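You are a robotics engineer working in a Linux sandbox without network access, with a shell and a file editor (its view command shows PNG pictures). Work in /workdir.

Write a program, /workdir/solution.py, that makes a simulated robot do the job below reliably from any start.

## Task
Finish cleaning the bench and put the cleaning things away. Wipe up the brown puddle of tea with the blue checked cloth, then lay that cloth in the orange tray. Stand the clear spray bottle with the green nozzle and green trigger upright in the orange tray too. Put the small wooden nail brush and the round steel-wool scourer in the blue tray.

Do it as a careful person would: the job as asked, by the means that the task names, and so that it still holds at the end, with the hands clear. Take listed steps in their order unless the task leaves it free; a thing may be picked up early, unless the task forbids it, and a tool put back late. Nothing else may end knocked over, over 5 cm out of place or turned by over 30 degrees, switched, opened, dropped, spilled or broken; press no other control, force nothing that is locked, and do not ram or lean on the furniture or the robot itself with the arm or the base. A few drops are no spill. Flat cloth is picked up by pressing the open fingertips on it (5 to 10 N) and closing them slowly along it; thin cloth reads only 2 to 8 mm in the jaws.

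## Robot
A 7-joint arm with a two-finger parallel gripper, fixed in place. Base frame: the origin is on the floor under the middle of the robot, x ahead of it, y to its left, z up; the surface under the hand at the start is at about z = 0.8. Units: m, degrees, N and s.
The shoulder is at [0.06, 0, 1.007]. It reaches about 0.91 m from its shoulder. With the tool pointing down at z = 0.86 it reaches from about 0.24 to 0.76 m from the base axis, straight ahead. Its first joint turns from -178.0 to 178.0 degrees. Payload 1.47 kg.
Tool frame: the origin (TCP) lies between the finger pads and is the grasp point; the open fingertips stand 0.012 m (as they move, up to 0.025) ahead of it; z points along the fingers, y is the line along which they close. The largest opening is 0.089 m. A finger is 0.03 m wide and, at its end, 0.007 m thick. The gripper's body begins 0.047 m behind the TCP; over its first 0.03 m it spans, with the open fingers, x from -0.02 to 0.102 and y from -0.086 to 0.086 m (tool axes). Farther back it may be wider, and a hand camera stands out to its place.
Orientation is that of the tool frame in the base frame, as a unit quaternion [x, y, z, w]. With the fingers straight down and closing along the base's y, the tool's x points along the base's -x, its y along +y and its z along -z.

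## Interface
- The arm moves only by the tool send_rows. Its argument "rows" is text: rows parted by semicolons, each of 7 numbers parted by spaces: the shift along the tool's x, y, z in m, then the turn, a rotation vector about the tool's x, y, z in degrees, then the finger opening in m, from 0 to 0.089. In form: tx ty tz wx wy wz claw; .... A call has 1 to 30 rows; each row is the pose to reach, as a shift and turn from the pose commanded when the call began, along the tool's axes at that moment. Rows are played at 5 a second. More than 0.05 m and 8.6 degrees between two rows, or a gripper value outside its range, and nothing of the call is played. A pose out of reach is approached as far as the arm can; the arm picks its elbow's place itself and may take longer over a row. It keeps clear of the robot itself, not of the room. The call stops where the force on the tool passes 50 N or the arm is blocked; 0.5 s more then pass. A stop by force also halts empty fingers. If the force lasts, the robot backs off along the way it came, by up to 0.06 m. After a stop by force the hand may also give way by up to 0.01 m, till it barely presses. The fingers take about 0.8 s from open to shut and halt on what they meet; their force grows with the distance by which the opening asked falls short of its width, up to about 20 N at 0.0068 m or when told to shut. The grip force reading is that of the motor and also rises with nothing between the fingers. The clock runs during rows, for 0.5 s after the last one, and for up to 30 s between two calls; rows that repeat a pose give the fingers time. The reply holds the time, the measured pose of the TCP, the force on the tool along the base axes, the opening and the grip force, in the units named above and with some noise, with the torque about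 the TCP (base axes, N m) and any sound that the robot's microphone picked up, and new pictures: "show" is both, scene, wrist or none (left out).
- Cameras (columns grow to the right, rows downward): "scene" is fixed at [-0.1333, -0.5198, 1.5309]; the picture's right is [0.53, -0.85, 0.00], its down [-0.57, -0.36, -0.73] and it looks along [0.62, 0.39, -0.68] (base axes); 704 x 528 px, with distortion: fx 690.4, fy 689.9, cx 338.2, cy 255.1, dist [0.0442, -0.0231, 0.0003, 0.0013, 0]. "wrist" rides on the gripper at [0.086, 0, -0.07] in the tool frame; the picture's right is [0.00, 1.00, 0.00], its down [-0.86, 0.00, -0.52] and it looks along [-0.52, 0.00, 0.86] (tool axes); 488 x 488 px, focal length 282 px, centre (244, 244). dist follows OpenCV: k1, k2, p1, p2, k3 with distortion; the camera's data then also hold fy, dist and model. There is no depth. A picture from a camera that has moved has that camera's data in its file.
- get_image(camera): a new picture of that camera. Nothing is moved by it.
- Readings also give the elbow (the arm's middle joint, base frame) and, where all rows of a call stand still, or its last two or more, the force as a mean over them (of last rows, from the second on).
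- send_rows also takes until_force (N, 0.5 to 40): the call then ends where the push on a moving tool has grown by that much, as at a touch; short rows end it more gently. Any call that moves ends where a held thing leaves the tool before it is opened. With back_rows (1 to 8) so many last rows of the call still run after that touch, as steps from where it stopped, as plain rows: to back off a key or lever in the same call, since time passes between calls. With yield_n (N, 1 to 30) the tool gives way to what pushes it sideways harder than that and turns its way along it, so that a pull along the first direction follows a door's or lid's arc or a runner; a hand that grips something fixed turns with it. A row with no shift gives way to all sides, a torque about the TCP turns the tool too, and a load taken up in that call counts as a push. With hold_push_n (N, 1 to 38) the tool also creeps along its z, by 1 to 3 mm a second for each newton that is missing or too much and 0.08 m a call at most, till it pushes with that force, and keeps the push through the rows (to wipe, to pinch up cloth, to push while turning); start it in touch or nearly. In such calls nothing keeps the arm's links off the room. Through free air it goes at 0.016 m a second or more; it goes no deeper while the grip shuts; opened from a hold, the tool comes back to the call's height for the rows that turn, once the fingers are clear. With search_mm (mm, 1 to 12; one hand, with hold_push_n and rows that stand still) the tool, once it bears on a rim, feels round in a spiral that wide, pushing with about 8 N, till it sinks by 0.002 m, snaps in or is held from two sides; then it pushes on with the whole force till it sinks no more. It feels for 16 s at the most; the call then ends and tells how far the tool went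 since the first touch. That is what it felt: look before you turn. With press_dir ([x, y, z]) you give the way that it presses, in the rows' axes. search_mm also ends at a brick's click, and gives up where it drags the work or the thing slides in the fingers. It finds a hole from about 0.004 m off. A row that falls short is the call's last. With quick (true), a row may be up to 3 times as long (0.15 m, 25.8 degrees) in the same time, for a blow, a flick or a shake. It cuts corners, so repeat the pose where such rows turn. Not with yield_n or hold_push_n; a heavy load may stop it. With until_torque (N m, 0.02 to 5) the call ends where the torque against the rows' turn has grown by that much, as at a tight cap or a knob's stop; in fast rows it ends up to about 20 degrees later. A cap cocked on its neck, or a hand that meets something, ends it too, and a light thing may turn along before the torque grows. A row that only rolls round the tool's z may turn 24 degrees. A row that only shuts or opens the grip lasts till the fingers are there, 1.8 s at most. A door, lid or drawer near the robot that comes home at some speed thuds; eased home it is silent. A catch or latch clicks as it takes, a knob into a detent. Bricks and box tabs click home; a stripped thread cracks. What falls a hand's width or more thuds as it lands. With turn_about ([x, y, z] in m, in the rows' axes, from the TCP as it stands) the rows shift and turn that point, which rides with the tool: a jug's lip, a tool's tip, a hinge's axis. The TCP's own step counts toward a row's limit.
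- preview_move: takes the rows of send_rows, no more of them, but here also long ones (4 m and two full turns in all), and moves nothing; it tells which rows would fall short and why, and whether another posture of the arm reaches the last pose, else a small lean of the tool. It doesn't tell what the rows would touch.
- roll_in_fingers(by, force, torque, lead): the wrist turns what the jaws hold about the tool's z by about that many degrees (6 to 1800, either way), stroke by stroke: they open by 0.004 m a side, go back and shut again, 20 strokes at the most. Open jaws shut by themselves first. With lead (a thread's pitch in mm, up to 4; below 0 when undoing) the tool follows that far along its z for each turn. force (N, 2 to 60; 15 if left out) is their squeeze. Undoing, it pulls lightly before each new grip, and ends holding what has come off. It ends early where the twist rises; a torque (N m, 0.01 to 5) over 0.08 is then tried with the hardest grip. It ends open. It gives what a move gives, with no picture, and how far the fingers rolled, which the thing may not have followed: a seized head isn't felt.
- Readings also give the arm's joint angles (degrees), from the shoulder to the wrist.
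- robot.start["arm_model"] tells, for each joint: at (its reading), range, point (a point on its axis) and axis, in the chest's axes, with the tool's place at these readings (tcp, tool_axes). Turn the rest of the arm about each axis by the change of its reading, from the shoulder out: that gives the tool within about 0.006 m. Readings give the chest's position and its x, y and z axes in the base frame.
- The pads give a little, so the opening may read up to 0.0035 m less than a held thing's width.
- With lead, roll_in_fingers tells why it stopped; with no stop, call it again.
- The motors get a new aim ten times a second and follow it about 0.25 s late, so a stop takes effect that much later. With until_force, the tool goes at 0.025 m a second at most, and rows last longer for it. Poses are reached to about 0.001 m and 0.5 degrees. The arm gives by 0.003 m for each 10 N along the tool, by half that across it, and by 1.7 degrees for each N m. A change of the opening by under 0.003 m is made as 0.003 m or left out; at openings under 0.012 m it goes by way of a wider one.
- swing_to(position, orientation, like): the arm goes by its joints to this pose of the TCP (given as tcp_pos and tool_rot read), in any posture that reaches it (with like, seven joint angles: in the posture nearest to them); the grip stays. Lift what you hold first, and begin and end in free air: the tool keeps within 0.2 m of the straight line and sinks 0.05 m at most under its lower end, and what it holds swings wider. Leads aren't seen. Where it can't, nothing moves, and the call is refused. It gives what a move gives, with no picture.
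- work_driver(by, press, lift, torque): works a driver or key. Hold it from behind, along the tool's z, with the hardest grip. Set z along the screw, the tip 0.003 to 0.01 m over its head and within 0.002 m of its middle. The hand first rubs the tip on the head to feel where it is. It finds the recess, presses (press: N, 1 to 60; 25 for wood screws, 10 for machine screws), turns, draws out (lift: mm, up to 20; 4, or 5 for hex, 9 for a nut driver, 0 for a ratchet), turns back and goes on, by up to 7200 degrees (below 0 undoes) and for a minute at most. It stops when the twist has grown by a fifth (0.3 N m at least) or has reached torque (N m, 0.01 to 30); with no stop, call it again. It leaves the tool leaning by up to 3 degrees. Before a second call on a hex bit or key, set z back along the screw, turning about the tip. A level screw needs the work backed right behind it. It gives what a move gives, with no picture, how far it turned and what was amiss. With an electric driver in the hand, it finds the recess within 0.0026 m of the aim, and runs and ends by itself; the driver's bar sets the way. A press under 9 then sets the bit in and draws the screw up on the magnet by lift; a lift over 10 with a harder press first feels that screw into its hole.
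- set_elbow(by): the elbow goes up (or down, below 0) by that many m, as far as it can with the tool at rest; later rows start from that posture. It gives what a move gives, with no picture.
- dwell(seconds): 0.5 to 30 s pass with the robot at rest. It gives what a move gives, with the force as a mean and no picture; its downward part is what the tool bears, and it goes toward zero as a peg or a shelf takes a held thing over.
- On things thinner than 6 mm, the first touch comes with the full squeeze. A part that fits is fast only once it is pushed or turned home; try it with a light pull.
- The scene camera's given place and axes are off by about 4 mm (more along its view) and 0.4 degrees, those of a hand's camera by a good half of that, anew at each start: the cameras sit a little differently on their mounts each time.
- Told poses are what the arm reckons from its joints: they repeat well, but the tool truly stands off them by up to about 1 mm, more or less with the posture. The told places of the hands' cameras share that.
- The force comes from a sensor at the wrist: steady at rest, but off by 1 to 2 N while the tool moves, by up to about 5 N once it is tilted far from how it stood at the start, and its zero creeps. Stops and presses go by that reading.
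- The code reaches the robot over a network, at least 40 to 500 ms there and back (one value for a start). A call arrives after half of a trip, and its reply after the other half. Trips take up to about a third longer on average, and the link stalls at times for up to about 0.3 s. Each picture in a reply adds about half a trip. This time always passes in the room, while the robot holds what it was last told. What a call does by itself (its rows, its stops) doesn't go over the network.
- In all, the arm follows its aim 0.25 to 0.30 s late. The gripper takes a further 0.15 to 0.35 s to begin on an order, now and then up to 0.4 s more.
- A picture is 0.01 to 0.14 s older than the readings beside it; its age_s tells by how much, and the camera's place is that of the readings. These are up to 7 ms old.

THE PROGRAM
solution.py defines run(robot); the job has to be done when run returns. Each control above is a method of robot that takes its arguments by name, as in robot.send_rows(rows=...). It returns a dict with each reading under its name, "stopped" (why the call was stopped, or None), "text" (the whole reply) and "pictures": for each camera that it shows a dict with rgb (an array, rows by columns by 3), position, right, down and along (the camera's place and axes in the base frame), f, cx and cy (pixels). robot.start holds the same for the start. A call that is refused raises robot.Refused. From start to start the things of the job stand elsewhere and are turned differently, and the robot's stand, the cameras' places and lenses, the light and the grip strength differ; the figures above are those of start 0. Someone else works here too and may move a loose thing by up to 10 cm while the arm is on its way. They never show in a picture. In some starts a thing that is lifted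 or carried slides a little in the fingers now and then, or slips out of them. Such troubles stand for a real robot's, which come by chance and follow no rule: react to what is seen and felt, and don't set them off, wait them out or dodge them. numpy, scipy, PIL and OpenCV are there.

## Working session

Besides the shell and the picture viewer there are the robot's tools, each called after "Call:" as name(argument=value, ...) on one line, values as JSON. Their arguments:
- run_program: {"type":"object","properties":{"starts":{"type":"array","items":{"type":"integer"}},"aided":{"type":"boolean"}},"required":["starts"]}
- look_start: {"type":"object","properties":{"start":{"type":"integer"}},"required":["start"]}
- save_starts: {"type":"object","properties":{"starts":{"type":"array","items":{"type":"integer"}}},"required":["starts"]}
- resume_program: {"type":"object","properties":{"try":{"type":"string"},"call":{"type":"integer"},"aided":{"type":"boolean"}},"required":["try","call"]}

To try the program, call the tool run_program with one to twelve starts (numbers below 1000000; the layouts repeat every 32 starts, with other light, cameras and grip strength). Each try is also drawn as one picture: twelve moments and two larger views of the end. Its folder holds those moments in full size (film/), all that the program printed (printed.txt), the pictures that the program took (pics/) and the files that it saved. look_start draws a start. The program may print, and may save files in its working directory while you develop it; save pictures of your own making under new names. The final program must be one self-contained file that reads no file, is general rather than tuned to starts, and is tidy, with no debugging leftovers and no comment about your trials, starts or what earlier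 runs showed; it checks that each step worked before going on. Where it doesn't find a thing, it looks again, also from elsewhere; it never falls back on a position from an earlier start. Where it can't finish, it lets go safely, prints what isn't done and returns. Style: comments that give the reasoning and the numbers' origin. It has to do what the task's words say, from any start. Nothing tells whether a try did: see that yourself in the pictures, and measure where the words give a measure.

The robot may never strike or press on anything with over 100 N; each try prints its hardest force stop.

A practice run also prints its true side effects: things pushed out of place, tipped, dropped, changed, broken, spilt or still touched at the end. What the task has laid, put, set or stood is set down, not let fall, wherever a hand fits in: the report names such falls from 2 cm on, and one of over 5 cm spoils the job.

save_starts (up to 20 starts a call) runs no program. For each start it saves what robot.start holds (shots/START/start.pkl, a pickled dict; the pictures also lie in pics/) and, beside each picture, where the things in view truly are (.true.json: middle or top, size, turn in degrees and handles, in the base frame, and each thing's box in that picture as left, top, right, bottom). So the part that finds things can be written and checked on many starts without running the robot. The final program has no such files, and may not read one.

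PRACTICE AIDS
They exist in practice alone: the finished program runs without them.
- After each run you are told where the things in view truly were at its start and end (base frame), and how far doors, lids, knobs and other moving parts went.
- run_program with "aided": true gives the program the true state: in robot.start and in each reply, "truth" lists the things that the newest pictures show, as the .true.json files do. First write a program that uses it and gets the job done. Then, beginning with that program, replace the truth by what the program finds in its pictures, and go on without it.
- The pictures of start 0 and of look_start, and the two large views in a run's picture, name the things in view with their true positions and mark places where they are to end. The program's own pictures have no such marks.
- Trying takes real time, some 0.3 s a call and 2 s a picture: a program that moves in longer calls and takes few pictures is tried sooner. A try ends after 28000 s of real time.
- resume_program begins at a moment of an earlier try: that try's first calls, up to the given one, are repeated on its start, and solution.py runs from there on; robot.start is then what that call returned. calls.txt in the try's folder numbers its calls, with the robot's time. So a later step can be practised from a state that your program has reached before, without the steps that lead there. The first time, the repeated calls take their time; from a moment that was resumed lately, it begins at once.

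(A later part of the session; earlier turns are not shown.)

```bash
cd /workdir; cat src/c_room.py src/d_move.py
```

```text
# -------------------------------------------------------------------------------------- the room

# Shapes are sets of balls (x, y, z, radius) in a thing's own axes, with z up from its foot.
BOTTLE_BALLS = np.array(
    [(*point, 0.01) for point in circle(0.03, 0.01, 8)]                                         # foot
    + [(0, 0, 0.04, 0.04), (0, 0, 0.062, 0.04), (0, 0, 0.085, 0.04), (0, 0, 0.108, 0.04)]       # body
    + [(0, 0, 0.135, 0.032), (0, 0, 0.165, 0.023), (0, 0, 0.19, 0.023), (0, 0, 0.21, 0.021)]    # neck
    + [(0, 0, 0.235, 0.017), (-0.008, 0, 0.257, 0.018), (0.012, 0, 0.257, 0.018), (0.032, 0, 0.257, 0.018),
       (-0.032, 0, 0.262, 0.01), (0.056, 0, 0.264, 0.011)]                                      # head
    + [(0.047, 0, 0.234, 0.012), (0.066, 0, 0.219, 0.01), (0.086, 0, 0.205, 0.009)])            # trigger
BRUSH_BALLS = np.array([(x, y, z, 0.009) for x in (-0.039, -0.02, 0.0, 0.02, 0.039)
                        for y in (-0.009, 0.009) for z in (0.009, 0.025)])
SCOURER_BALLS = np.array([(*point, 0.0175) for point in circle(0.0195, 0.0175, 8)])
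# The pinched cloth hangs as a bundle 0.11 long and 0.045 wide, 0.07 below the TCP.
BUNDLE_BALLS = np.array([(x, 0, z, 0.024) for x in (-0.036, -0.012, 0.012, 0.036) for z in (0.024, 0.045)])
BUNDLE_DROP = 0.07


def standing(balls, thing, foot):
    """A shape's balls in the base frame."""
    return np.column_stack([thing.place(balls[:, :3], foot), balls[:, 3]])


class Room:
    """What the arm must keep clear of: the trays, the things of known shape, and all other clutter."""

    CELL = 0.008      # of the clutter map
    FAR = 0.13        # distances beyond this make no difference

    def __init__(self):
        self.trays = {}
        self.balls = {}
        self.corner = self.field = None

    def distance(self, points):
        """How far points are from the nearest thing (the bench apart); below zero inside one."""
        flat = points.reshape(-1, 3).astype(np.float32)
        nearest = np.full(len(flat), self.FAR, np.float32)
        if self.field is not None:
            nearest = ndimage.map_coordinates(self.field, ((flat - self.corner) / self.CELL).T, order=1, cval=self.FAR)
        low = flat[:, 2] < TRAY_RIM + self.FAR
        for tray in self.trays.values():
            xy, z = tray.local(flat[low]), flat[low, 2]
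            slope = 0.009 * ramp(z, TRAY_FLOOR, TRAY_RIM)        # the walls lean out to a rim 0.01 wide
            sideways = np.maximum(box_distance(xy, TRAY_OUTER), -box_distance(xy, TRAY_INNER) + slope)
            nearest[low] = np.minimum(nearest[low], box_distance(np.column_stack([sideways, z - TRAY_RIM]) + 1, 1.0))
        for balls in self.balls.values():
            middle = balls[:, :3].mean(0)
            near = norm(flat - middle) < (norm(balls[:, :3] - middle) + balls[:, 3]).max() + self.FAR
            apart = spatial.distance.cdist(flat[near], balls[:, :3]) - balls[:, 3]
            nearest[near] = np.minimum(nearest[near], apart.min(1))
        return nearest.reshape(points.shape[:-1])

    def map_clutter(self, views, flat_things):
        """Carve out the space through which the views see the bench; the rest may be solid.

        The known things are left out of the vote, as they have better models.  What remains is
        taken as solid from its top down, because the hand only ever comes from above.
        """
        hulls = [tray.place(rectangle(TRAY_OUTER + 0.008, z, 2)) for tray in self.trays.values()
                 for z in (BENCH, TRAY_RIM)]
        hulls += [ball_points(balls, 0.007) for balls in self.balls.values()]
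        hulls += [np.concatenate([np.insert(patch, 2, BENCH, 1) + way for way in circle(0.015, 0.0, 8)])
                  for patch in flat_things]
        low_votes, high_votes = [], []
        for view in views:
            known = np.zeros(view.hidden.shape, np.uint8)
            for hull in hulls:
                view.cover(known, hull)
            # White bottles are grey where shaded: closing joins their labels, highlights and caps.
            vote = cv2.morphologyEx(np.nan_to_num(view.maps["other"]) * (1 - known), cv2.MORPH_CLOSE, disc(21))
            # A known thing may hide something low behind it.  Thin high parts need slack to be hit at all.
            low_votes.append(np.where(known | view.hidden, np.float32(np.nan), vote))
            high_votes.append(np.where(view.hidden, np.float32(np.nan), cv2.dilate(vote, disc(5))))
        cells = grid(SHOULDER, 1.0, self.CELL, BENCH)
        heights = np.arange(0.0, 0.42, self.CELL)
        top = np.full(cells.shape[:2], -1.0)
        possible = radius(cells) > 0.15               # nearer in is the robot's own column
        for z in heights[heights < 0.29][1:]:         # the tallest bottles measure 0.275 m
            votes = low_votes if z < 0.06 else high_votes
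            samples = np.array([view.sample(vote, cells + z * UP) for view, vote in zip(views, votes)])
            count = np.isfinite(samples).sum(0)
            solid = possible & (count >= 3) & (np.nansum(samples, 0) > 0.76 * count)
            top[ndimage.binary_opening(solid, np.ones((2, 2)))] = z
            if z < 0.06 <= z + self.CELL:             # nothing floats; a trigger overhangs by 0.05 m at most
                possible = ndimage.distance_transform_edt(top < 0) * self.CELL < 0.055
        self.top = top
        solid = heights <= top[..., None]
        field = ndimage.distance_transform_edt(~solid) - ndimage.distance_transform_edt(solid) + solid - 0.5
        self.corner, self.field = cells[0, 0], np.minimum(field * self.CELL, self.FAR).astype(np.float32)


# ---------------------------------------------------------------------------------------- moving
# A pose is (x, y, z, yaw, lean, roll) of the TCP.  With all three angles at zero the fingers point
# down and the camera's side of the hand faces +x; lean tips the fingers toward the camera's side.

def frames(poses):
    """The tool's axes, as the columns of a matrix, at each pose."""
    poses = np.asarray(poses, float)
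    turns = Rotation.from_euler("ZYX", poses[..., 3:].reshape(-1, 3) * [1, -1, 1], degrees=True)
    return turns.as_matrix().reshape(*poses.shape[:-1], 3, 3) * [1, -1, -1]


def carried(points, poses):
    """Points given in the tool's axes, in the base frame at each pose."""
    return points[:, :3] @ np.swapaxes(frames(poses), -1, -2) + np.asarray(poses)[..., None, :3]


def lowest(balls, poses):
    """The height of the lowest point of balls that ride on the tool."""
    return (carried(balls, poses)[..., 2] - balls[:, 3]).min(-1)


def span(moves):
    """The length of moves, a turn counting as the arc that the camera on its stalk sweeps."""
    return norm(moves[..., :3]) + np.radians(norm(moves[..., 3:])) * 0.12


def finger_balls(gap):
    tip = fingertip(gap)
    return np.array([(x, side * (gap / 2 + y), tip - back, size) for side in (-1, 1)
                     for y, back, size, xs in ((0.0035, 0.005, 0.005, (-0.0105, -0.0035, 0.0035, 0.0105)),
                                               (0.007, 0.017, 0.008, (-0.008, 0.008)),
                                               (0.007, 0.031, 0.008, (-0.008, 0.008))) for x in xs])


def hand_balls(gap):
    """The whole hand, measured from pictures; all but the fingers has 0.005 m added for safety."""
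    knuckle = np.array([0, gap / 2 + 0.009, fingertip(gap) - 0.046, 0.012])
    corner = np.array([0, 0.04 + 0.38 * gap, -0.044 - 0.27 * gap, 0.011])
    root = np.array([0, 0.035, -0.09, 0.011])
    links = [ball * [1, side, 1, 1] for side in (-1, 1)
             for ball in (knuckle, (knuckle + corner) / 2, corner, (corner + root) / 2)]
    body = [(0, y, z, size) for z, size, ys in ((-0.072, 0.028, (-0.025, 0, 0.025)), (-0.1, 0.034, (-0.018, 0.018)),
                                                (-0.13, 0.038, (-0.014, 0.014))) for y in ys]
    flange = [(0, 0, z, 0.041) for z in (-0.165, -0.205, -0.245)] + [(0, -0.05, -0.165, 0.011)]
    camera = [(0.093, 0, -0.082, 0.02), (0.065, 0, -0.1, 0.014), (-0.042, 0, -0.09, 0.02), (-0.042, 0, -0.108, 0.02)]
    return np.vstack([finger_balls(gap), np.array(links + body + flange + camera) + [0, 0, 0, 0.005]])


@dataclass
class Load:
    """A thing in the jaws: its balls, its middle and its upward axis, all in the tool's axes."""
    balls: np.ndarray
    middle: np.ndarray
    upward: np.ndarray

    @classmethod
    def grasped(cls, balls, thing, foot, pose):
        tool = frames(pose)
        inside = (thing.place(balls[:, :3], foot) - pose[:3]) @ tool
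        middle = (thing.place([0, 0, balls[:, 2].mean()], foot) - pose[:3]) @ tool
        return cls(np.column_stack([inside, balls[:, 3]]), middle, tool[2])


class Arm:
    """The arm's kinematics, for many postures at once.  Joint angles are in radians here."""

    # Radii of the balls in `links`, from pictures of the arm, with 0.01 m added for the posture's doubt.
    RADII = np.array([0.042, 0.042, 0.043, 0.043, 0.045, 0.047, 0.05, 0.05, 0.055, 0.06, 0.06, 0.06]) + 0.01

    def __init__(self, start):
        model, chest = start["arm_model"], np.array(start["chest axes"])
        self.points = np.array(model["point"]) @ chest + start["chest position"]
        self.axes = np.array(model["axis"]) @ chest
        self.axes /= norm(self.axes)[:, None]
        self.tcp = np.array(model["tcp"]) @ chest + start["chest position"]
        self.tool = (np.array(model["tool_axes"]) @ chest).T
        self.angles, self.limits = np.radians(model["at"]), np.radians(model["range"])

    def forward(self, joints):
        """A point on each joint's axis, each axis, the TCP and the tool's axes."""
        turn, shift = np.tile(np.eye(3), (len(joints), 1, 1)), np.zeros((len(joints), 3))
        points, axes = [], []
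        for point, axis, angle in zip(self.points, self.axes, (joints - self.angles).T[..., None, None]):
            points.append(turn @ point + shift)
            axes.append(turn @ axis)
            cross = np.cross(np.eye(3), axis)
            turn = turn @ (np.eye(3) + np.sin(angle) * cross + (1 - np.cos(angle)) * (cross @ cross))
            shift = points[-1] - turn @ point
        return np.stack(points, 1), np.stack(axes, 1), turn @ self.tcp + shift, turn @ self.tool

    def follow(self, joints, paths):
        """The postures along paths, with the least joint motion, as the arm's own controller takes them."""
        joints = np.tile(joints, (len(paths), 1))
        postures = []
        for goal, goal_tool in zip(paths[..., :3].swapaxes(0, 1), frames(paths).swapaxes(0, 1)):
            for _ in range(2):
                points, axes, tcp, tool = self.forward(joints)
                jacobian = np.concatenate([np.cross(axes, tcp[:, None] - points), axes], 2)
                error = np.concatenate([goal - tcp, np.cross(tool, goal_tool, axis=1).sum(2) / 2], 1)
                damped = jacobian.swapaxes(1, 2) @ jacobian + 1e-4 * np.eye(6)
                step = (jacobian @ np.linalg.solve(damped, error[..., None]))[..., 0]
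                joints = joints + step / np.maximum(1.0, np.abs(step).max(1, keepdims=True) / 0.5)
            postures.append(joints)
        return np.stack(postures, 1)

    def links(self, joints, goals):
        """Ball centres along the arm, and each posture's strain: 0 when easy, 1 or more when barred."""
        points, axes, tcp, tool = self.forward(joints)
        shoulder, elbow, wrist = points[:, 1], points[:, 3], points[:, 5]
        across, along, aside = axes[:, 3], axes[:, 4], -axes[:, 5]        # the forearm's end lies to one side
        centres = [(wrist + tcp - 0.245 * tool[..., 2]) / 2, wrist, wrist + 0.05 * aside,
                   wrist - 0.05 * along + 0.045 * aside, wrist - 0.1 * along + 0.02 * aside,
                   wrist - 0.15 * along, wrist - 0.2 * along, wrist - 0.25 * along,
                   (wrist - 0.22 * along + elbow) / 2, elbow + 0.045 * across, elbow - 0.045 * across,
                   0.7 * elbow + 0.3 * shoulder - 0.04 * across]
        spare = np.minimum(joints - self.limits[:, 0], self.limits[:, 1] - joints).min(1)
        strain = np.max([ramp(norm(tcp - goals[:, :3]), 0.001, 0.1) * 30,        # falls short
                         ramp(norm(wrist - shoulder), 0.62, 0.65) * 1.25,        # straight at 0.649 m
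                         ramp(-np.degrees(joints[:, 5]), -25.0, 10.0) * 2,       # a straight wrist spins
                         ramp(-np.degrees(spare), -15.0, 9.0) * 2,               # a joint's end stop
                         ramp(-radius(goals), -0.25, -0.13) * 2], 0)             # the robot's own column
        return np.stack(centres, 1), strain


def optimise(cost, low, high, count, given=()):
    """Sample a box, then ever closer round the best samples.  Returns samples and costs, best first."""
    random = np.random.default_rng(0)
    low, high = np.array(low, float), np.array(high, float)
    samples = np.vstack([*given, random.uniform(low, high, (count, len(low)))])
    costs = cost(samples)
    for spread in (0.15, 0.08, 0.04, 0.02):
        parents = samples[random.choice(np.argsort(costs)[:max(8, count // 60)], count // 3)]
        children = np.clip(parents + random.normal(0, spread, parents.shape) * (high - low), low, high)
        samples, costs = np.vstack([samples, children]), np.concatenate([costs, cost(children)])
    order = np.argsort(costs)
    return samples[order], costs[order]


def resample(corners, count):
    """Evenly spaced poses along a chain of straight moves, without the first."""
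    along = np.concatenate([[0.0], np.cumsum(span(np.diff(corners, axis=0)) + 1e-9)])
    marks = np.linspace(0, along[-1], count + 1)[1:]
    return np.column_stack([np.interp(marks, along, column) for column in corners.T])


class Hand:
    """The real arm: sends poses as rows, and keeps the latest reading and what the jaws hold."""

    def __init__(self, robot):
        self.robot, self.reading = robot, robot.start
        self.opening, self.load = OPEN, None

    @property
    def tool(self):
        return Rotation.from_quat(self.reading["tool_rot"]).as_matrix()

    @property
    def pose(self):
        angles = Rotation.from_matrix(self.tool * [1, -1, -1]).as_euler("ZYX", degrees=True)
        return self.unwound(np.array([*self.reading["tcp_pos"], *(angles * [1, -1, 1])]))

    @property
    def joints(self):
        return np.radians(self.reading["joint angles"])

    @property
    def gap(self):
        return self.reading["finger_gap"]

    @staticmethod
    def unwound(poses):
        """The yaw is counted from "camera outward", so that no turn runs into the last joint's stop."""
        poses = np.array(poses, float)
        poses[..., 3] = azimuth(poses) + wrap(poses[..., 3] - azimuth(poses))
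        return poses

    def send(self, poses, openings=None, **options):
        """Play poses as one call.  Returns why it was stopped, if it was."""
        poses = np.array(poses, float)
        openings = [self.opening] * len(poses) if openings is None else openings
        shifts = (poses[:, :3] - self.reading["tcp_pos"]) @ self.tool
        turns = Rotation.from_matrix(self.tool.T @ frames(poses)).as_rotvec(degrees=True)
        rows = "; ".join(" ".join(f"{value:.5f}" for value in row) for row in np.column_stack([shifts, turns, openings]))
        self.reading, self.opening = self.robot.send_rows(rows=rows, **options), float(openings[-1])
        return self.reading["stopped"]

    def rows(self, corners, step):
        """Rows from here through some poses, at most `step` m and 6 degrees apart."""
        rows = [self.pose]
        for corner in corners:
            move = np.array(corner, float) - rows[-1]
            move[3] = move[3] if abs(wrap(move[3])) > 30 else wrap(move[3])
            count = max(1, math.ceil(norm(move[:3]) / step), math.ceil(np.abs(move[3:]).sum() / 6))
            rows += list(rows[-1] + move * np.arange(1, count + 1)[:, None] / count)
        return rows[1:]

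    def move(self, *corners, step=0.04):
        """Go through free air.  The last row is repeated, so that the arm is at rest for a picture."""
        rows = self.rows(corners, step)
        rows.append(rows[-1])
        for first in range(0, len(rows), 28):
            if self.send(rows[first:first + 28]):
                raise Mishap(self.reading["stopped"])
        if norm(self.pose[:3] - rows[-1][:3]) > 0.01:
            raise Mishap("the arm fell short of its pose")

    def feel(self, goal, force, step=0.005):
        """Go slowly toward a pose.  Returns whether something was touched on the way."""
        rows = self.rows([goal], step)
        for first in range(0, len(rows), 30):
            stopped = self.send(rows[first:first + 30], until_force=force)
            if stopped and "force" not in stopped:
                raise Mishap(stopped)
            if stopped:
                return True
        return False

    def grip(self, opening, rows, **options):
        """Work the jaws evenly over so many rows, and give them three more to arrive."""
        openings = [*np.linspace(min(self.gap, OPEN), opening, rows + 1)[1:], *[opening] * 3]
        return self.send([self.pose] * len(openings), openings, **options)

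    def swing(self, pose):
        """Go by the joints, high above everything, into the posture with the elbow straight up."""
        like = [float(azimuth(pose)), -10.0, 0.0, 85.0, 0.0, 75.0, float(azimuth(pose) - pose[3])]
        try:
            self.reading = self.robot.swing_to(position=[float(v) for v in pose[:3]], like=like,
                                               orientation=Rotation.from_matrix(frames(pose)).as_quat().tolist())
        except self.robot.Refused:
            pass            # rows reach the same pose, in a less tidy posture
        self.move(pose)

    def look(self):
        picture = self.robot.get_image(camera="wrist")["pictures"]["wrist"]
        return View(picture, self.pose[:3], self.tool, self.gap, self.load)
```

```bash
cd /workdir; cat src/e_plan.py; sed -n 1,250p src/f_job.py
```

```text
@dataclass
class Approach:
    """A pose of the hand, the hover pose from which it is reached in a straight line, and its merit."""
    pose: np.ndarray
    hover: np.ndarray
    cost: float
    clearance: float


class Planner:
    """Tries poses and paths on the model of the arm, and picks those with the most room."""

    def __init__(self, arm, hand, room):
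        self.arm, self.hand, self.room = arm, hand, room

    def assess(self, paths, balls, checked):
        """Clearance and strain at the last so many poses of paths that begin where the arm is."""
        joints = self.arm.follow(self.hand.joints, paths)[:, -checked:]
        paths = paths[:, -checked:]
        links, strain = self.arm.links(joints.reshape(-1, 7), paths.reshape(-1, 6))
        clearance = np.minimum((self.room.distance(links) - Arm.RADII).min(-1).reshape(-1, checked),
                               (self.room.distance(carried(balls, paths)) - balls[:, 3]).min(-1))
        return clearance, strain.reshape(-1, checked)

    def approaches(self, poses_of, low, high, balls, rise, count=1200):
        """The best ways to a pose, best first.

        `poses_of` turns samples from the box (low, high) into poses and a cost of their own.  The way
        in is searched too, anywhere from straight down to along the fingers.
        """
        def hovers(poses, slant):
            way = frames(poses)[..., 2]
            way = way / -way[:, 2:] * slant[:, None] - UP * (1 - slant[:, None])
            return poses - np.pad(way * rise, ((0, 0), (0, 3)))

        def tried(samples):
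            poses, own_cost = poses_of(samples[:, :-1])
            poses = self.hand.unwound(poses)
            hover = hovers(poses, samples[:, -1])
            paths = np.concatenate([np.linspace(self.hand.pose, hover, 7, axis=1)[:, 1:],
                                    np.linspace(hover, poses, 5, axis=1)[:, 1:]], 1)
            clearance, strain = self.assess(paths, balls, 5)
            clearance, strain = clearance.min(1), strain.max(1)
            cost = own_cost + 2 * tightness(clearance, 0.008) + 3 * strain ** 2 + 30 * np.maximum(strain - 1, 0)
            return poses, hover, cost, np.where(strain < 1, clearance, -1.0)

        samples, _ = optimise(lambda samples: tried(samples)[2], [*low, 0.0], [*high, 1.0], count)
        return [Approach(*parts) for parts in zip(*tried(samples[:count // 2]))]

    def route(self, approach, balls, low):
        """A path to a hover pose by way of two free points.  `low` is the least height for the TCP."""
        start, goal, load = self.hand.pose, approach.hover, self.hand.load
        low, high = min(low, start[2], goal[2]), max(1.2, start[2], goal[2])
        stations = int(np.clip(span(goal - start) / 0.02, 12, 36))

        def corners(samples):
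            vias = samples.reshape(-1, 2, 5)          # share of the way, share of the turn, x, y, height
            poses = start + (goal - start) * vias[..., [0, 0, 0, 1, 1, 1]]
            poses[..., :2] += 0.25 * vias[..., 2:4] * np.abs(vias[..., 2:4])
            poses[..., 2] = low + (high - low) * vias[..., 4] ** 2
            return np.concatenate([np.tile(start, (len(poses), 1, 1)), poses, np.tile(goal, (len(poses), 1, 1))], 1)

        def tried(samples):
            chains = corners(samples)
            paths = np.array([resample(chain, stations) for chain in chains])
            clearance, strain = self.assess(paths, balls, stations)
            each = 1 + 8 * tightness(clearance, 0.012) + 4 * strain ** 2 + 100 * np.maximum(strain - 1, 0)
            each += 4 * ramp(radius(paths), 0.62, 0.77)        # the tall bottles stand at the back of the bench
            if load is not None:                               # carried low, a thing that slips has not far to fall
                each += 20 * (paths[..., 2] - low)
            cost = each.mean(1) * span(np.diff(chains, axis=1)).sum(1)
            return cost, np.where(strain < 1, clearance, -1.0).min(1)

        straight = [value for share in (1 / 3, 2 / 3) for value in
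                    (share, share, 0, 0, math.sqrt((start[2] + share * (goal[2] - start[2]) - low) / (high - low)))]
        best = np.array([straight])
        if load is not None or tried(best)[1][0] < 0.03:
            best = optimise(lambda samples: tried(samples)[0], [0, 0, -1, -1, 0, 0.4, 0.3, -1, -1, 0],
                            [0.6, 0.7, 1, 1, 1, 1, 1, 1, 1, 1], 150, best)[0][:1]
        return corners(best)[0, 1:], tried(best)[1][0]


def tightness(clearance, scale):
    """A cost that fades with the room to spare and grows evenly with any overlap."""
    return np.exp(-np.maximum(clearance, 0.0) / scale) + np.maximum(-clearance, 0.0) / scale * 2


# --------------------------------------------------------------------------------------- the job

ATTEMPTS = 5
HIGH = 1.2            # from this height of the TCP up, even a swing clears the tallest bottle (1.076)
CARRY_HEIGHT = 0.03   # a carried thing's least height over the bench: room for it to slide in the jaws
SET_DOWN_RISE = 0.08  # a thing hovers this high over the tray's floor, so 0.03 over its rim


@dataclass
class Kind:
    """How one of the solid things is found and handled."""
    outline: Outline      # as seen from afar
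    near: Outline         # as seen from the hover pose
    balls: np.ndarray
    tray: str
    opening: float        # of the jaws as they come down round it
    held: tuple           # the least and the greatest reading of the jaws that hold it
    release: float        # the opening that frees it


KINDS = {
    # taken by the flat sides of its head, which read 0.027
    "bottle": Kind(GREEN_BOTTLE, GREEN_TOP, BOTTLE_BALLS, "orange", 0.06, (0.015, 0.04), 0.06),
    "brush": Kind(BRUSH, BRUSH, BRUSH_BALLS, "blue", 0.058, (0.015, 0.045), 0.052),
    # 0.074 across; the jaws squash it to 0.043
    "scourer": Kind(SCOURER, SCOURER, SCOURER_BALLS, "blue", OPEN, (0.015, 0.072), 0.085),
}
BOTTLE_GRIP = 0.245       # height of the TCP over the bottle's foot: the pads cover the head, clear of the trigger
CLOTH_OPENING = 0.055     # gathers a fold in the cloth's middle and leaves the rest to hang


def overview(xy, direction=0.0):
    """A pose from which the camera looks straight down on a place, with the fingers out of the way."""
    heading = float(azimuth(xy)) + direction
    return np.array([*polar(heading, np.clip(radius(xy) - 0.09, 0.28, 0.6), HIGH + 0.02), heading, 30.0, 0.0])


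class Job:
    def __init__(self, robot):
        self.robot = robot
        self.hand, self.room = Hand(robot), Room()
        self.planner = Planner(Arm(robot.start), self.hand, self.room)
        self.things = {}          # where each thing was last seen
        self.tea = []             # the patches of tea last seen
        self.spill = None         # the middle of the puddle as first seen
        self.ahead = 0.0          # the direction of the middle of the work

    # ---- finding things

    def find(self, name, views, centre=SHOULDER, half=1.0):
        if name == "cloth":
            return self.find_cloth(views, centre, half)
        if name in ("orange", "blue"):
            return (ORANGE_TRAY if name == "orange" else BLUE_TRAY).find(views, centre, half)
        return KINDS[name].outline.find(views, centre, half)

    def find_cloth(self, views, centre, half):
        """The largest patch of blue checks that is not part of some blue plastic thing."""
        for patch in patches(views, "checks", BENCH + 0.01, centre, half, 0.003, 0.35, 0.02):
            plastic = fuse(views, "blue", np.insert(patch[::4], 2, BENCH + 0.01, 1)[None]).mean()
            if len(patch) * 0.003 ** 2 > 0.002 and plastic < 0.55:       # even bundled it covers 0.005 m2
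                _, (length, width), yaw = cv2.minAreaRect(patch.astype(np.float32))
                cloth = Thing(patch.mean(0), wrap(yaw + 90 * (width > length), 180.0))
                cloth.patch = patch
                return cloth
        return None

    def find_tea(self, views, centre, half, smallest):
        found = patches(views, "tea", BENCH, centre, half, smallest / 4, 0.4, smallest)
        return [patch for patch in found
                if all(box_distance(tray.local(patch.mean(0)), TRAY_OUTER) > 0 for tray in self.room.trays.values())
                and self.room.distance(np.append(patch.mean(0), BENCH + 0.01)) > 0.004]

    def note(self, name, thing):
        """Keep a thing's place, and its shape among what the arm must avoid."""
        self.things[name] = thing
        if name in ("orange", "blue"):
            self.room.trays[name] = thing
        elif name in KINDS:
            self.room.balls[name] = standing(KINDS[name].balls, thing, BENCH)

    def note_blue_bottle(self, views):
        """The blue-topped bottle stays where it is, in the blue tray, and has to be worked round."""
        tray = self.things["blue"]
        bottle = BLUE_BOTTLE.find(views, tray.xy, 0.12, lambda p: box_distance(tray.local(p), TRAY_INNER) < -0.025)
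        if bottle is not None:
            self.room.balls["blue bottle"] = standing(BOTTLE_BALLS, bottle, TRAY_FLOOR)

    def look_from(self, pose):
        self.rise()
        self.hand.swing(pose)
        return self.hand.look()

    def ring(self, directions, distance, z, lean):
        return [self.look_from(np.array([*polar(a, distance, z), a, lean, 0.0])) for a in directions]

    def survey(self):
        """Look the bench over from two arcs, find everything, and map the clutter."""
        camera = self.robot.start["pictures"]["scene"]      # the fixed camera is aimed at the work
        self.ahead = float(azimuth(np.array(camera["position"]) + np.array(camera["along"])
                                   * (BENCH - camera["position"][2]) / camera["along"][2]))
        self.hand.opening = OPEN
        self.hand.move(np.array([*self.hand.pose[:2], HIGH + 0.02, *self.hand.pose[3:]]))
        views = self.ring(self.ahead + np.linspace(-50, 70, 5), 0.36, 1.3, 28)
        names = ("orange", "blue", "cloth", *KINDS)
        directions = [azimuth(thing.xy) for thing in (self.find(name, views) for name in names) if thing]
        if len(directions) == len(names):
            self.ahead = (min(directions) + max(directions)) / 2
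        views += self.ring(self.ahead + np.array([70]), 0.3, 1.3, 28)
        views += self.ring(self.ahead + np.linspace(50, -45, 7), 0.5, 1.4, 42)
        for name in names:
            thing = self.find(name, views)
            if thing is not None:
                self.note(name, thing)
        if "blue" in self.things:
            self.note_blue_bottle(views)
        self.tea = self.find_tea(views, SHOULDER, 0.9, 0.012)[:1]
        self.room.map_clutter(views, self.tea + [self.things[name].patch for name in ("cloth",) if name in self.things])

    def locate(self, name):
        """Look for a thing where it was last seen, then from either side of that, then everywhere."""
        views = []
        if name in self.things:
            last = self.things[name].xy
            for direction in (0, 14, -14):
                views.append(self.look_from(overview(last, direction)))
                thing = self.find(name, views, last, 0.25)
                if thing is not None and norm(thing.xy - last) < 0.04:
                    break
                if thing is not None:       # it has moved: make sure of it from straight above
                    views.append(self.look_from(overview(thing.xy)))
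                    thing = self.find(name, views, thing.xy, 0.1)
                    if thing is not None:
                        break
        if not views or thing is None:
            views = self.ring(self.ahead + np.linspace(-90, 90, 7), 0.36, 1.3, 28)
            views += self.ring(self.ahead + np.linspace(70, -70, 7), 0.56, 1.25, 36)
            thing = self.find(name, views)
        if thing is None:
            raise Mishap(f"the {name} is nowhere to be seen")
        self.note(name, thing)
        return thing

    def in_tray(self, name, tray):
        thing, tray = self.things[name], self.things[tray]
        if name == "cloth":
            return (box_distance(tray.local(thing.patch), TRAY_OUTER) < 0).mean() > 0.95
        return box_distance(tray.local(thing.xy), TRAY_INNER) < -0.01

    # ---- moving about

    def balls(self, *openings):
        """The hand at one or more openings, with whatever it holds."""
        load = [] if self.hand.load is None else [self.hand.load.balls]
        return np.vstack([hand_balls(max(openings)), finger_balls(min(openings)), *load])

    def travel(self, approach):
        """Go to an approach's hover pose."""
        load = self.hand.load
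        low = BENCH + 0.08
        if load is not None:
            low = BENCH + CARRY_HEIGHT + approach.hover[2] - lowest(load.balls, approach.hover)
        balls = self.balls(self.hand.gap, self.hand.gap if load else self.hand.opening)
        corners, clearance = self.planner.route(approach, balls, low)
        here = self.planner.assess(self.hand.pose[None, None], balls, 1)[0].item()
        if clearance < min(here, approach.clearance, 0.0) - 0.004:
            raise Mishap("there is no clear way for the arm")
        self.hand.move(*corners, step=0.04 if load is None else 0.03)

    def rise(self):
        """Bring the empty hand up clear of everything."""
        pose = self.hand.pose
        if pose[2] < HIGH - 0.01:
            goal = np.array([*polar(azimuth(pose), np.clip(radius(pose), 0.3, 0.54), HIGH), *pose[3:]])
            balls = self.balls(self.hand.gap)
            self.hand.opening = min(self.hand.opening, OPEN)
            self.hand.move(*self.planner.route(Approach(goal, goal, 0.0, 0.0), balls, pose[2])[0])
        self.hand.opening = OPEN

    def home_in(self, name, plan, opening):
        """Hover over a thing, look once more from there, and follow it if it has been moved."""
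        thing = self.locate(name)
        for _ in range(4):
            self.room.balls.pop(name, None)
            approach = plan(thing)
            self.note(name, thing)
            self.hand.opening = opening
            self.travel(approach)
            view = [self.hand.look()]
            seen = self.find_cloth(view, thing.xy, 0.15) if name == "cloth" else KINDS[name].near.confirm(view, thing)
            if seen is not None and norm(seen.xy - thing.xy) < (0.02 if name == "cloth" else 0.01):
                if name != "cloth":
                    shift = np.array([*(seen.xy - thing.xy), 0, 0, 0, 0])
                    approach.pose, approach.hover = approach.pose + shift, approach.hover + shift
                    self.things[name] = Thing(seen.xy, thing.yaw)
                    self.room.balls.pop(name)
                    self.hand.move(approach.hover)
                return approach
            thing = self.locate(name)
        raise Mishap(f"the {name} does not stay put")

    def best(self, approaches, what):
        if approaches[0].clearance < -0.006:       # the shapes' own margins allow that much
            raise Mishap(f"there is no room for the hand to {what}")
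        return approaches[0]

    # ---- choosing grasps and places

    def plan_pinch(self, cloth):
        def poses_of(samples):
            yaw = cloth.yaw + 90 + 180 * np.round(samples[:, 2]) + samples[:, 3]
            poses = np.column_stack([cloth.xy + samples[:, :2], np.full(len(yaw), BENCH + 0.026), yaw, 0 * yaw, 0 * yaw])
            return poses, (norm(samples[:, :2]) / 0.015) ** 2 + (samples[:, 3] / 40) ** 2

        return self.best(self.planner.approaches(poses_of, [-0.015, -0.015, 0, -45], [0.015, 0.015, 1, 45],
                                                 self.balls(CLOTH_OPENING, 0.0), 0.11, 400), "pinch the cloth")

    def plan_bottle_grasp(self, bottle):
        def poses_of(samples):
            yaw = bottle.yaw + 180 * np.round(samples[:, 0])
            poses = np.column_stack([np.tile([*bottle.xy, BENCH + BOTTLE_GRIP], (len(yaw), 1)), yaw, 0 * yaw, 0 * yaw])
            return poses, np.abs(wrap(yaw - azimuth(bottle.xy))) / 180

        return self.best(self.planner.approaches(poses_of, [0], [1], self.balls(KINDS["bottle"].opening), 0.08, 30),
                         "take the bottle")

    def plan_low_grasp(self, name, thing, lean):
        """A grasp from above on the brush or the scourer, leaning about as its place in the tray needs."""
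        kind = KINDS[name]
        fingers = finger_balls(0.04)

        def poses_of(samples):
            along, turn, tilt = samples[:, 0], samples[:, 1], samples[:, 2:]
            yaw = thing.yaw + 180 * np.round(turn / 180) if name == "brush" else azimuth(thing.xy) + turn
            poses = np.column_stack([np.zeros((len(yaw), 3)), yaw, tilt])
            poses[:, 2] = BENCH + 0.005 - lowest(fingers, poses)
            way = frames(poses)[..., 2]       # the middle of the pads goes to the thing's upper half
            poses[:, :2] = (thing.xy + np.outer(along, spin(thing.yaw)[:2, 0])
                            - way[:, :2] * ((BENCH + 0.021 - poses[:, 2]) / way[:, 2])[:, None])
            return poses, ((along / 0.025) ** 2 + ((tilt[:, 0] - lean) / 25) ** 2 + (tilt[:, 1] / 9) ** 2
                           + (wrap(yaw - azimuth(thing.xy)) / 150) ** 2)

        reach = 0.022 if name == "brush" else 0.0
        return self.best(self.planner.approaches(poses_of, [-reach, -180, -30, -22], [reach, 180, 38, 22],
                                                 self.balls(kind.opening, 0.04), 0.08), f"take the {name}")

    def plan_places(self, name, tray, load, release, spot_cost=None, free_lean=False, count=1500):
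        """Ways to set a load down in a tray, best first.  `spot_cost` rates where its balls come to lie."""
```

```bash
cd /workdir; sed -n 250,500p src/f_job.py; cat dev/hook.py dev/wrap.py dev/lg.sh
```

```text
        """Ways to set a load down in a tray, best first.  `spot_cost` rates where its balls come to lie."""
        tray = self.things[tray]
        hand, fingers = hand_balls(release), finger_balls(self.hand.gap if self.hand.load else 0.04)

        def poses_of(samples):
            poses = np.column_stack([np.zeros((len(samples), 3)), azimuth(tray.xy) + samples[:, 2], samples[:, 3:]])
            level = poses * [1, 1, 1, 1, 0, 0] if free_lean else poses
            poses[:, 2] = np.maximum(TRAY_FLOOR - lowest(load.balls, level), TRAY_FLOOR + 0.002 - lowest(fingers, poses))
            spots = tray.place(np.pad(samples[:, :2], ((0, 0), (0, 1))))
            poses[:, :2] = spots[:, :2] - (frames(level) @ load.middle)[:, :2]
            tilt = np.degrees(np.arccos(np.clip((frames(level) @ load.upward)[:, 2], -1, 1)))
            cost = (tilt / (14 if name == "brush" else 22)) ** 2 + (samples[:, 2] / 200) ** 2
            if free_lean:
                cost += (samples[:, 3] / 35) ** 2 + (samples[:, 4] / 16) ** 2
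            # Clear things such as the jug do not show in the map, so the hand's low parts stay over the tray.
            parts = carried(hand, poses)
            beyond = np.where(parts[..., 2] < BENCH + 0.17, box_distance(tray.local(parts), TRAY_OUTER) + hand[:, 3], 0)
            cost += (ramp(beyond.max(1), 0.0, 0.1) * 2.5) ** 2
            if spot_cost is not None:
                cost += spot_cost(carried(load.balls, poses), spots)
            return poses, cost

        swing = 1.0 if name in ("brush", "scourer") else 0.0      # the bottle must stay upright, the cloth hangs
        inner = TRAY_INNER - 0.02
        balls = np.vstack([hand, fingers, load.balls])
        return self.planner.approaches(poses_of, [*-inner, -160, -15 * swing, -25 * swing],
                                       [*inner, 160, 38 * swing, 25 * swing], balls, SET_DOWN_RISE, count)

    def free_floor(self):
        """Look into the orange tray.  Returns a function: how far points are from the cloths in it."""
        last = self.things["orange"].xy
        views = [self.look_from(overview(last, direction)) for direction in (-15, 15)]
        tray = self.find("orange", views, last, 0.2) or self.locate("orange")
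        self.note("orange", tray)
        step = 0.002
        cells = grid((0, 0), TRAY_INNER[0], step)
        fabric = cv2.GaussianBlur(fuse(views, "fabric", tray.place(cells, TRAY_FLOOR + 0.008)), (0, 0), 2) > 0.5
        fabric = ndimage.binary_opening(fabric & (box_distance(cells[..., :2], TRAY_INNER) < 0), disc(7))
        fabric[0, 0] = True         # a corner outside the floor, for a tray with no cloth in it
        field = (ndimage.distance_transform_edt(~fabric) - ndimage.distance_transform_edt(fabric)) * step
        self.fabric = fabric
        return lambda points: ndimage.map_coordinates(
            field, np.moveaxis((tray.local(points) - cells[0, 0, :2]) / step, -1, 0), order=1, mode="nearest")

    # ---- taking and setting down

    def check_hold(self, name, least, most):
        if not least < self.hand.gap < most:
            raise Mishap(f"the jaws do not hold the {name}")

    def take(self, name, plan):
        kind = KINDS[name]
        approach = self.home_in(name, plan, kind.opening)
        if self.hand.feel(approach.pose, 3.0) and self.hand.pose[2] - approach.pose[2] > 0.006:
            self.hand.move(approach.hover)
            raise Mishap(f"the fingers met something on their way round the {name}")
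        self.hand.grip(0.0, 8)
        self.check_hold(name, *kind.held)
        self.hand.load = Load.grasped(kind.balls, self.things[name], BENCH, self.hand.pose)
        lift = CARRY_HEIGHT / 0.08 if name == "bottle" else 0.7
        self.hand.move(approach.pose + (approach.hover - approach.pose) * lift, step=0.012)
        self.check_hold(name, *kind.held)

    def set_down(self, name, approach, release):
        """Lower the load until the tray bears it, let go, and back off the way the hand came."""
        self.travel(approach)
        down = (approach.pose - approach.hover) / SET_DOWN_RISE
        if not self.hand.feel(approach.pose - 0.025 * down, 2.0):
            self.hand.feel(approach.pose + 0.015 * down, 2.0, 0.003)
        pose = self.hand.pose
        if pose[2] - approach.pose[2] > 0.035:
            self.hand.move(approach.hover)
            raise Mishap(f"the {name} met something above the tray's floor")
        load = self.hand.load
        self.things[name] = Thing(carried(load.middle[None], pose)[0, :2])
        self.room.balls[name] = np.column_stack([carried(load.balls, pose), load.balls[:, 3]])
        self.hand.grip(release, 6)
        self.hand.load = None
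        self.hand.move(approach.hover, step=0.012)

    # ---- the steps

    def look_for_tea(self, views):
        self.tea = self.find_tea(views, self.spill, 0.16, 0.005)

    def pinch_cloth(self):
        approach = self.home_in("cloth", self.plan_pinch, CLOTH_OPENING)
        if not self.hand.feel(approach.pose - 0.012 * np.append(UP, [0, 0, 0]), 5.0):
            raise Mishap("the fingers found nothing to press on")
        self.hand.send([self.hand.pose] * 5, hold_push_n=7)         # the task gives 5 to 10 N
        self.hand.grip(0.0, 18, hold_push_n=7)
        pose = self.hand.pose
        self.hand.load = Load.grasped(BUNDLE_BALLS, Thing(pose[:2], pose[3]), pose[2] - BUNDLE_DROP, pose)
        self.hand.move(approach.hover, step=0.012)
        self.check_hold("cloth", 0.0012, 0.03)

    def wipe(self, patch):
        """Press the cloth on a patch of tea and rub in a spiral, out to its edge and back."""
        middle = (patch.min(0) + patch.max(0)) / 2
        size = float(np.clip(norm(patch - middle).max() - 0.015, 0.012, 0.035))

        def poses_of(samples):
            yaw = azimuth(middle) + samples[:, 0]
            return (np.column_stack([np.tile([*middle, BENCH + BUNDLE_DROP], (len(yaw), 1)), yaw, 0 * yaw, 0 * yaw]),
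                    (wrap(yaw - self.hand.pose[3]) / 200) ** 2)

        wide = self.balls(0.0) + [0, 0, 0, size]
        approach = self.planner.approaches(poses_of, [-160], [160], wide, 0.04, 90)[0]
        self.travel(approach)
        if not self.hand.feel(approach.pose - 0.06 * np.append(UP, [0, 0, 0]), 4.0):
            raise Mishap("the cloth did not meet the bench")
        share = np.linspace(0, 1, 57)[1:]
        reach, angle = size * np.minimum(1.0, 3 * np.minimum(share, 1 - share)), 3 * 360 * share
        for part in np.split(np.arange(len(share)), 2):
            poses = np.tile(self.hand.pose, (len(part), 1))
            poses[:, :2] = middle + reach[part, None] * spin(angle[part])[:, :2, 0]
            if self.hand.send(poses, hold_push_n=6):
                raise Mishap(self.hand.reading["stopped"])
        self.hand.move(approach.hover, step=0.015)
        self.check_hold("cloth", 0.0012, 0.03)

    def check_bench(self):
        """With the cloth in the jaws, look at the wiped place past it, from just in front."""
        def poses_of(samples):
            yaw = azimuth(self.spill) + samples[:, 0]
            xy = self.spill - 0.11 * spin(yaw)[:, :2, 0]
            return (np.column_stack([xy, BENCH + 0.15 + 0 * yaw, yaw, 22 + 0 * yaw, 0 * yaw]),
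                    (wrap(yaw - self.hand.pose[3]) / 120) ** 2)

        self.travel(self.planner.approaches(poses_of, [-160], [160], self.balls(0.0), 0.001, 90)[0])
        self.look_for_tea([self.hand.look()])

    def clean_up(self):
        """Wipe until no tea is seen, then lay the cloth in the orange tray.  True once both are so."""
        clear_of_cloths = self.free_floor()
        if self.spill is None:
            if not self.tea:
                raise Mishap("the puddle is nowhere to be seen")
            self.spill = self.tea[0].mean(0)
        self.look_for_tea([self.look_from(overview(self.spill, direction)) for direction in (10, -10)])
        self.locate("cloth")
        if self.in_tray("cloth", "orange") and not self.tea:
            return True
        self.pinch_cloth()
        for _ in range(4):
            if self.tea:
                self.wipe(self.tea[0])
                self.check_bench()
        tray = self.things["orange"]
        spots = tray.place(grid((0, 0), 0.075, 0.005).reshape(-1, 3))
        room = np.minimum(clear_of_cloths(spots), -box_distance(tray.local(spots), TRAY_INNER))
        spots, room = spots[room > 0.03, :2], room[room > 0.03]

        def spot_cost(balls, _):
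            apart = spatial.distance.cdist(balls[:, ::2, :2].reshape(-1, 2), spots).reshape(len(balls), -1, len(spots))
            left = np.minimum(apart.min(1) - 0.03, room).max(1, initial=0.0)       # the room left for the bottle
            return 4 * tightness(left - BOTTLE_RADIUS, 0.01) + 0.5 * tightness(clear_of_cloths(balls).min(1) - 0.02, 0.015)

        approach = self.best(self.plan_places("cloth", "orange", self.hand.load, 0.03, spot_cost), "lay the cloth")
        self.set_down_cloth(approach)
        return False

    def set_down_cloth(self, approach):
        self.travel(approach)
        self.hand.feel(approach.pose - 0.05 * np.append(UP, [0, 0, 0]), 2.0)
        self.things["cloth"] = Thing(self.hand.pose[:2])
        self.hand.grip(0.03, 5)
        self.hand.load = None
        self.hand.move(approach.hover - 0.02 * np.append(UP, [0, 0, 0]), step=0.012)

    def stand_bottle(self):
        self.locate("bottle")
        if self.in_tray("bottle", "orange"):
            return True
        clear_of_cloths = self.free_floor()
        self.take("bottle", self.plan_bottle_grasp)
        tray, blue = self.things["orange"], self.things["blue"]

        def spot_cost(balls, spots):
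            # The arm has yet to pass the bottle on its way to the blue tray.
            sideways = np.abs(Thing(SHOULDER, azimuth(blue.xy)).local(balls)[..., 1]).min(1)
            return 3 * tightness(clear_of_cloths(spots) - BOTTLE_RADIUS, 0.008) + 0.5 * tightness(sideways - 0.1, 0.05)

        approach = self.best(self.plan_places("bottle", "orange", self.hand.load, 0.06, spot_cost), "stand the bottle")
        self.set_down("bottle", approach, 0.06)
        return False

    def put_away(self, name):
        kind = KINDS[name]
        self.locate(name)
        if self.in_tray(name, "blue"):
            return True
        views = [self.look_from(overview(self.things["blue"].xy, direction)) for direction in (-8, 8)]
        self.note("blue", self.find("blue", views, self.things["blue"].xy, 0.2) or self.locate("blue"))
        self.note_blue_bottle(views)

        def trial(name, spot_cost=None):
            pose = np.array([0, 0, BENCH + 0.03, 0, 0, 0.0])
            load = Load.grasped(KINDS[name].balls, Thing(np.zeros(2)), BENCH, pose)
            return self.plan_places(name, "blue", load, KINDS[name].release, spot_cost, True)

        spot_cost = None
        if name == "brush" and not ("scourer" in self.things and self.in_tray("scourer", "blue")):
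            later = trial("scourer")
            spots, costs = np.array([a.pose[:2] for a in later]), np.array([a.cost for a in later])

            def spot_cost(balls, _):
                apart = spatial.distance.cdist(balls[:, ::4, :2].reshape(-1, 2), spots).reshape(len(balls), -1, len(spots))
                return (costs + 2 * tightness(apart.min(1) - 0.065, 0.01)).min(1)

        lean = trial(name, spot_cost)[0].pose[4]
        self.take(name, lambda thing: self.plan_low_grasp(name, thing, lean))
        approach = self.best(self.plan_places(name, "blue", self.hand.load, kind.release, spot_cost), f"put the {name} down")
        self.set_down(name, approach, kind.release)
        return False

    def let_go(self):
        """Put down whatever the jaws may hold, right where it is, and free the hand."""
        if self.hand.load is not None and self.hand.gap > 0.0012:
            pose = self.hand.pose
            self.hand.feel(pose - np.append(UP, [0, 0, 0]) * (lowest(self.hand.load.balls, pose) - BENCH + 0.04), 2.0)
        pose = self.hand.pose
        self.hand.load = None
        self.hand.grip(min(OPEN, self.hand.gap + 0.035), 5)
        self.hand.move(pose + np.append(-frames(pose)[:, 2] * 0.06, [0, 0, 0]), step=0.015)

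    def do(self):
        self.survey()
        undone = []
        for what, step in (("wiping up the tea and laying the cloth in the orange tray", self.clean_up),
                           ("standing the bottle in the orange tray", self.stand_bottle),
                           ("putting the nail brush in the blue tray", lambda: self.put_away("brush")),
                           ("putting the scourer in the blue tray", lambda: self.put_away("scourer"))):
            for _ in range(ATTEMPTS):
                try:
                    if step():
                        break
                except Mishap as mishap:
                    print(f"While {what}: {mishap}")
                    if self.hand.pose[2] < HIGH - 0.01:
                        self.let_go()
            else:
                undone.append(what)
        self.rise()
        print("Not done: " + "; ".join(undone) if undone else "All done.")


def run(robot):
    Job(robot).do()


def _hook(spy):
    import functools
    def show(v):
        if isinstance(v,Thing): return 'Thing(%.3f %.3f y%.0f s%.2f)'%(*v.xy,v.yaw,v.score)
        if isinstance(v,Approach): return 'App(%s hov%s cost %.2f clear %.3f)'%(v.pose,v.hover[:3],v.cost,v.clearance)
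        if isinstance(v,list) and v and isinstance(v[0],Approach): return show(v[0])
        if isinstance(v,list) and v and isinstance(v[0],np.ndarray): return str([(len(p),p.mean(0)) for p in v])
        if isinstance(v,tuple): return ' '.join(str(x).replace('\n','') for x in v)
        return str(v)[:80]
    def trace(cls,name,pre=False):
        if not hasattr(cls,name): return
        f=getattr(cls,name)
        @functools.wraps(f)
        def g(self,*a,**k):
            tag=name+' '+' '.join(x for x in a if isinstance(x,str))
            if pre: spy.note('==',tag)
            t=_tm.process_time()
            try: r=f(self,*a,**k)
            except Mishap as e:
                if pre: spy.note('!! MISHAP',tag,e)
                raise
            if not pre: spy.note('  >',tag,show(r),'%.1fs'%(_tm.process_time()-t))
            return r
        setattr(cls,name,g)
    for n in ('find','find_tea'): trace(Job,n)
    trace(Outline,'confirm') if 0 else 0
    for n in ('home_in',): trace(Job,n)
    for n in ('approaches','route'): trace(Planner,n)
    for n in ('survey','clean_up','stand_bottle','put_away','let_go','take','set_down','wipe','pinch_cloth','check_bench','raise_bottle'): trace(Job,n,True)


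# ======================= development logging (not part of the final program)
import pickle as _pk, time as _tm, traceback as _tb
class _Spy:
    def __init__(s,robot):
        s.r=robot; s.start=robot.start; s.Refused=robot.Refused; s.log=open('log.txt','w'); s.calls=[]; s.last=robot.start; s.n=0; s.t0=_tm.time()
        s.calls.append(('start',{}, {k:v for k,v in robot.start.items()}))
    def note(s,*a):
        print(*a,file=s.log,flush=True)
    def __getattr__(s,name):
        f=getattr(s.r,name)
        def g(**kw):
            try: r=f(**kw)
            except s.Refused as e:
                s.note('REFUSED',name,e); raise
            s.n+=1; s.calls.append((name,kw,r))
            if name=='get_image': s.note(s.n,'image',kw.get('camera')); s.calls[-1][2]['reading']={k:v for k,v in s.last.items() if k!='pictures'}
            elif 'tcp_pos' in r:
                s.last=r; o={k:v for k,v in kw.items() if k not in('rows','position','orientation','like')}
                s.note(s.n,name,kw['rows'].count(';')+1 if 'rows' in kw else '',o or '','t',r['time'],'p',r['tcp_pos'],'F',r['wrist_force'],'gap',r['finger_gap'],'q',[round(v) for v in r['joint angles']],'STOP '+r['stopped'][:150] if r['stopped'] else '', ' '.join(l for l in r['text'].split('\n') if 'sound' in l or 'heard' in l))
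            return r
        return g
_run=run
def run(robot):
    global _spy
    _spy=_Spy(robot); np.set_printoptions(precision=3,suppress=True,linewidth=200)
    try:
        if '_hook' in globals(): _hook(_spy)
        _run(_spy)
    except Exception:
        _spy.note(_tb.format_exc()); print(_tb.format_exc()[-600:])
    finally:
        _spy.note('real',round(_tm.time()-_spy.t0)); _pk.dump(_spy.calls,open('calls.pkl','wb'))
#!/bin/bash
# condensed log: dev/lg.sh run [from] [to]
grep -v -E "^[0-9]+ (swing_to|send_rows 2 )" /workdir/runs/$1/log.txt | sed -e 's/q \[.*\] *$//' -e 's/stopped in row/row/' -e 's/the force on the tool changed by as much as was asked.*/touch/' | sed -n "${2:-1},${3:-400}p" | cut -c1-210
```

```bash
cd /workdir; cat runs/010_start21/log.txt | cut -c1-260; echo; cat runs/010_start1/log.txt | grep -n "put_away brush" | head; 
```

```text
== survey 
1 send_rows 4  t 1.5 p [0.3627, 0.1467, 1.2199] F [0.3, -0.2, -0.1] gap 0.0887 q [71, -24, -30, 94, -12, 107, -140]  
2 swing_to   t 5.3 p [0.3729, -0.1785, 1.2994] F [-1.3, -0.4, -1.3] gap 0.0887 q [-29, -32, 0, 101, 0, 84, 0]  
3 send_rows 2  t 6.5 p [0.3726, -0.1784, 1.301] F [-1.0, -0.2, -0.9] gap 0.0887 q [-29, -32, -1, 100, 0, 84, 0]  
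4 image wrist
5 swing_to   t 8.7 p [0.4204, 0.0025, 1.2995] F [-0.6, -0.3, -0.6] gap 0.0887 q [0, -32, 0, 101, 0, 84, 0]  
6 send_rows 2  t 9.9 p [0.4196, 0.0007, 1.301] F [-0.7, -0.3, -0.5] gap 0.0887 q [0, -32, 0, 100, 0, 84, 0]  
7 image wrist
8 swing_to   t 12.8 p [0.3713, 0.1808, 1.3002] F [0.2, 0.0, 0.0] gap 0.0887 q [29, -32, 0, 100, 0, 84, 0]  
9 send_rows 2  t 14.8 p [0.3709, 0.1821, 1.3002] F [0.2, 0.3, -0.2] gap 0.0887 q [29, -32, 1, 100, 0, 84, 0]  
10 image wrist
11 swing_to   t 17.6 p [0.2391, 0.3121, 1.2997] F [1.0, -0.2, 0.8] gap 0.0887 q [58, -32, 1, 101, 1, 84, -1]  
12 send_rows 2  t 19.6 p [0.2377, 0.3128, 1.3007] F [0.8, -0.2, 0.7] gap 0.0887 q [58, -32, 1, 100, 1, 84, -1]  
13 image wrist
14 swing_to   t 21.9 p [0.058, 0.3595, 1.3] F [1.7, 0.1, 1.3] gap 0.0887 q [87, -32, 2, 101, 2, 84, -1]  
15 send_rows 2  t 23.1 p [0.0587, 0.361, 1.3] F [1.5, 0.0, 0.9] gap 0.0887 q [87, -32, 2, 100, 2, 84, -1]  
16 image wrist
  > find orange Thing(0.173 0.506 y42 s0.81) 0.4s
  > find blue Thing(0.532 0.594 y35 s0.73) 0.4s
  > find cloth Thing(0.428 0.174 y45 s1.00) 0.2s
  > find bottle Thing(0.540 0.029 y134 s0.79) 0.6s
  > find brush Thing(0.434 0.364 y15 s0.99) 0.1s
  > find scourer Thing(0.668 0.073 y-0 s0.93) 0.1s
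REFUSED swing_to it found no way there; nothing moved
17 send_rows 5  t 27.3 p [0.0138, 0.3266, 1.2997] F [1.6, 0.2, 1.4] gap 0.0887 q [114, -38, -7, 103, -9, 86, 7]  
!! MISHAP survey  the arm fell short of its pose
Traceback (most recent call last):
  File "solution.py", line 1307, in run
    _run(_spy)
    ~~~~^^^^^^
  File "solution.py", line 1246, in run
    Job(robot).do()
    ~~~~~~~~~~~~~^^
  File "solution.py", line 1225, in do
    self.survey()
    ~~~~~~~~~~~^^
  File "solution.py", line 1266, in g
    try: r=f(self,*a,**k)
           ~^^^^^^^^^^^^^
  File "solution.py", line 859, in survey
    views += self.ring(self.ahead + np.array([70]), 0.3, 1.3, 28)
             ~~~~~~~~~^^^^^^^^^^^^^^^^^^^^^^^^^^^^^^^^^^^^^^^^^^^
  File "solution.py", line 845, in ring
    return [self.look_from(np.array([*polar(a, distance, z), a, lean, 0.0])) for a in directions]
            ~~~~~~~~~~~~~~^^^^^^^^^^^^^^^^^^^^^^^^^^^^^^^^^^^^^^^^^^^^^^^^^^
  File "solution.py", line 841, in look_from
    self.hand.swing(pose)
    ~~~~~~~~~~~~~~~^^^^^^
  File "solution.py", line 657, in swing
    self.move(pose)
    ~~~~~~~~~^^^^^^
  File "solution.py", line 631, in move
    raise Mishap("the arm fell short of its pose")
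<run_path>.Mishap: the arm fell short of its pose

real 15

170:== put_away brush
203:!! MISHAP put_away brush stopped in row 6: the held thing left the tool; the commanded pose is now the measured one
208:== put_away brush
243:!! MISHAP put_away brush stopped in row 6: the held thing left the tool; the commanded pose is now the measured one
248:== put_away brush
283:!! MISHAP put_away brush stopped in row 8: the held thing left the tool; the commanded pose is now the measured one
288:== put_away brush
331:== put_away brush
```

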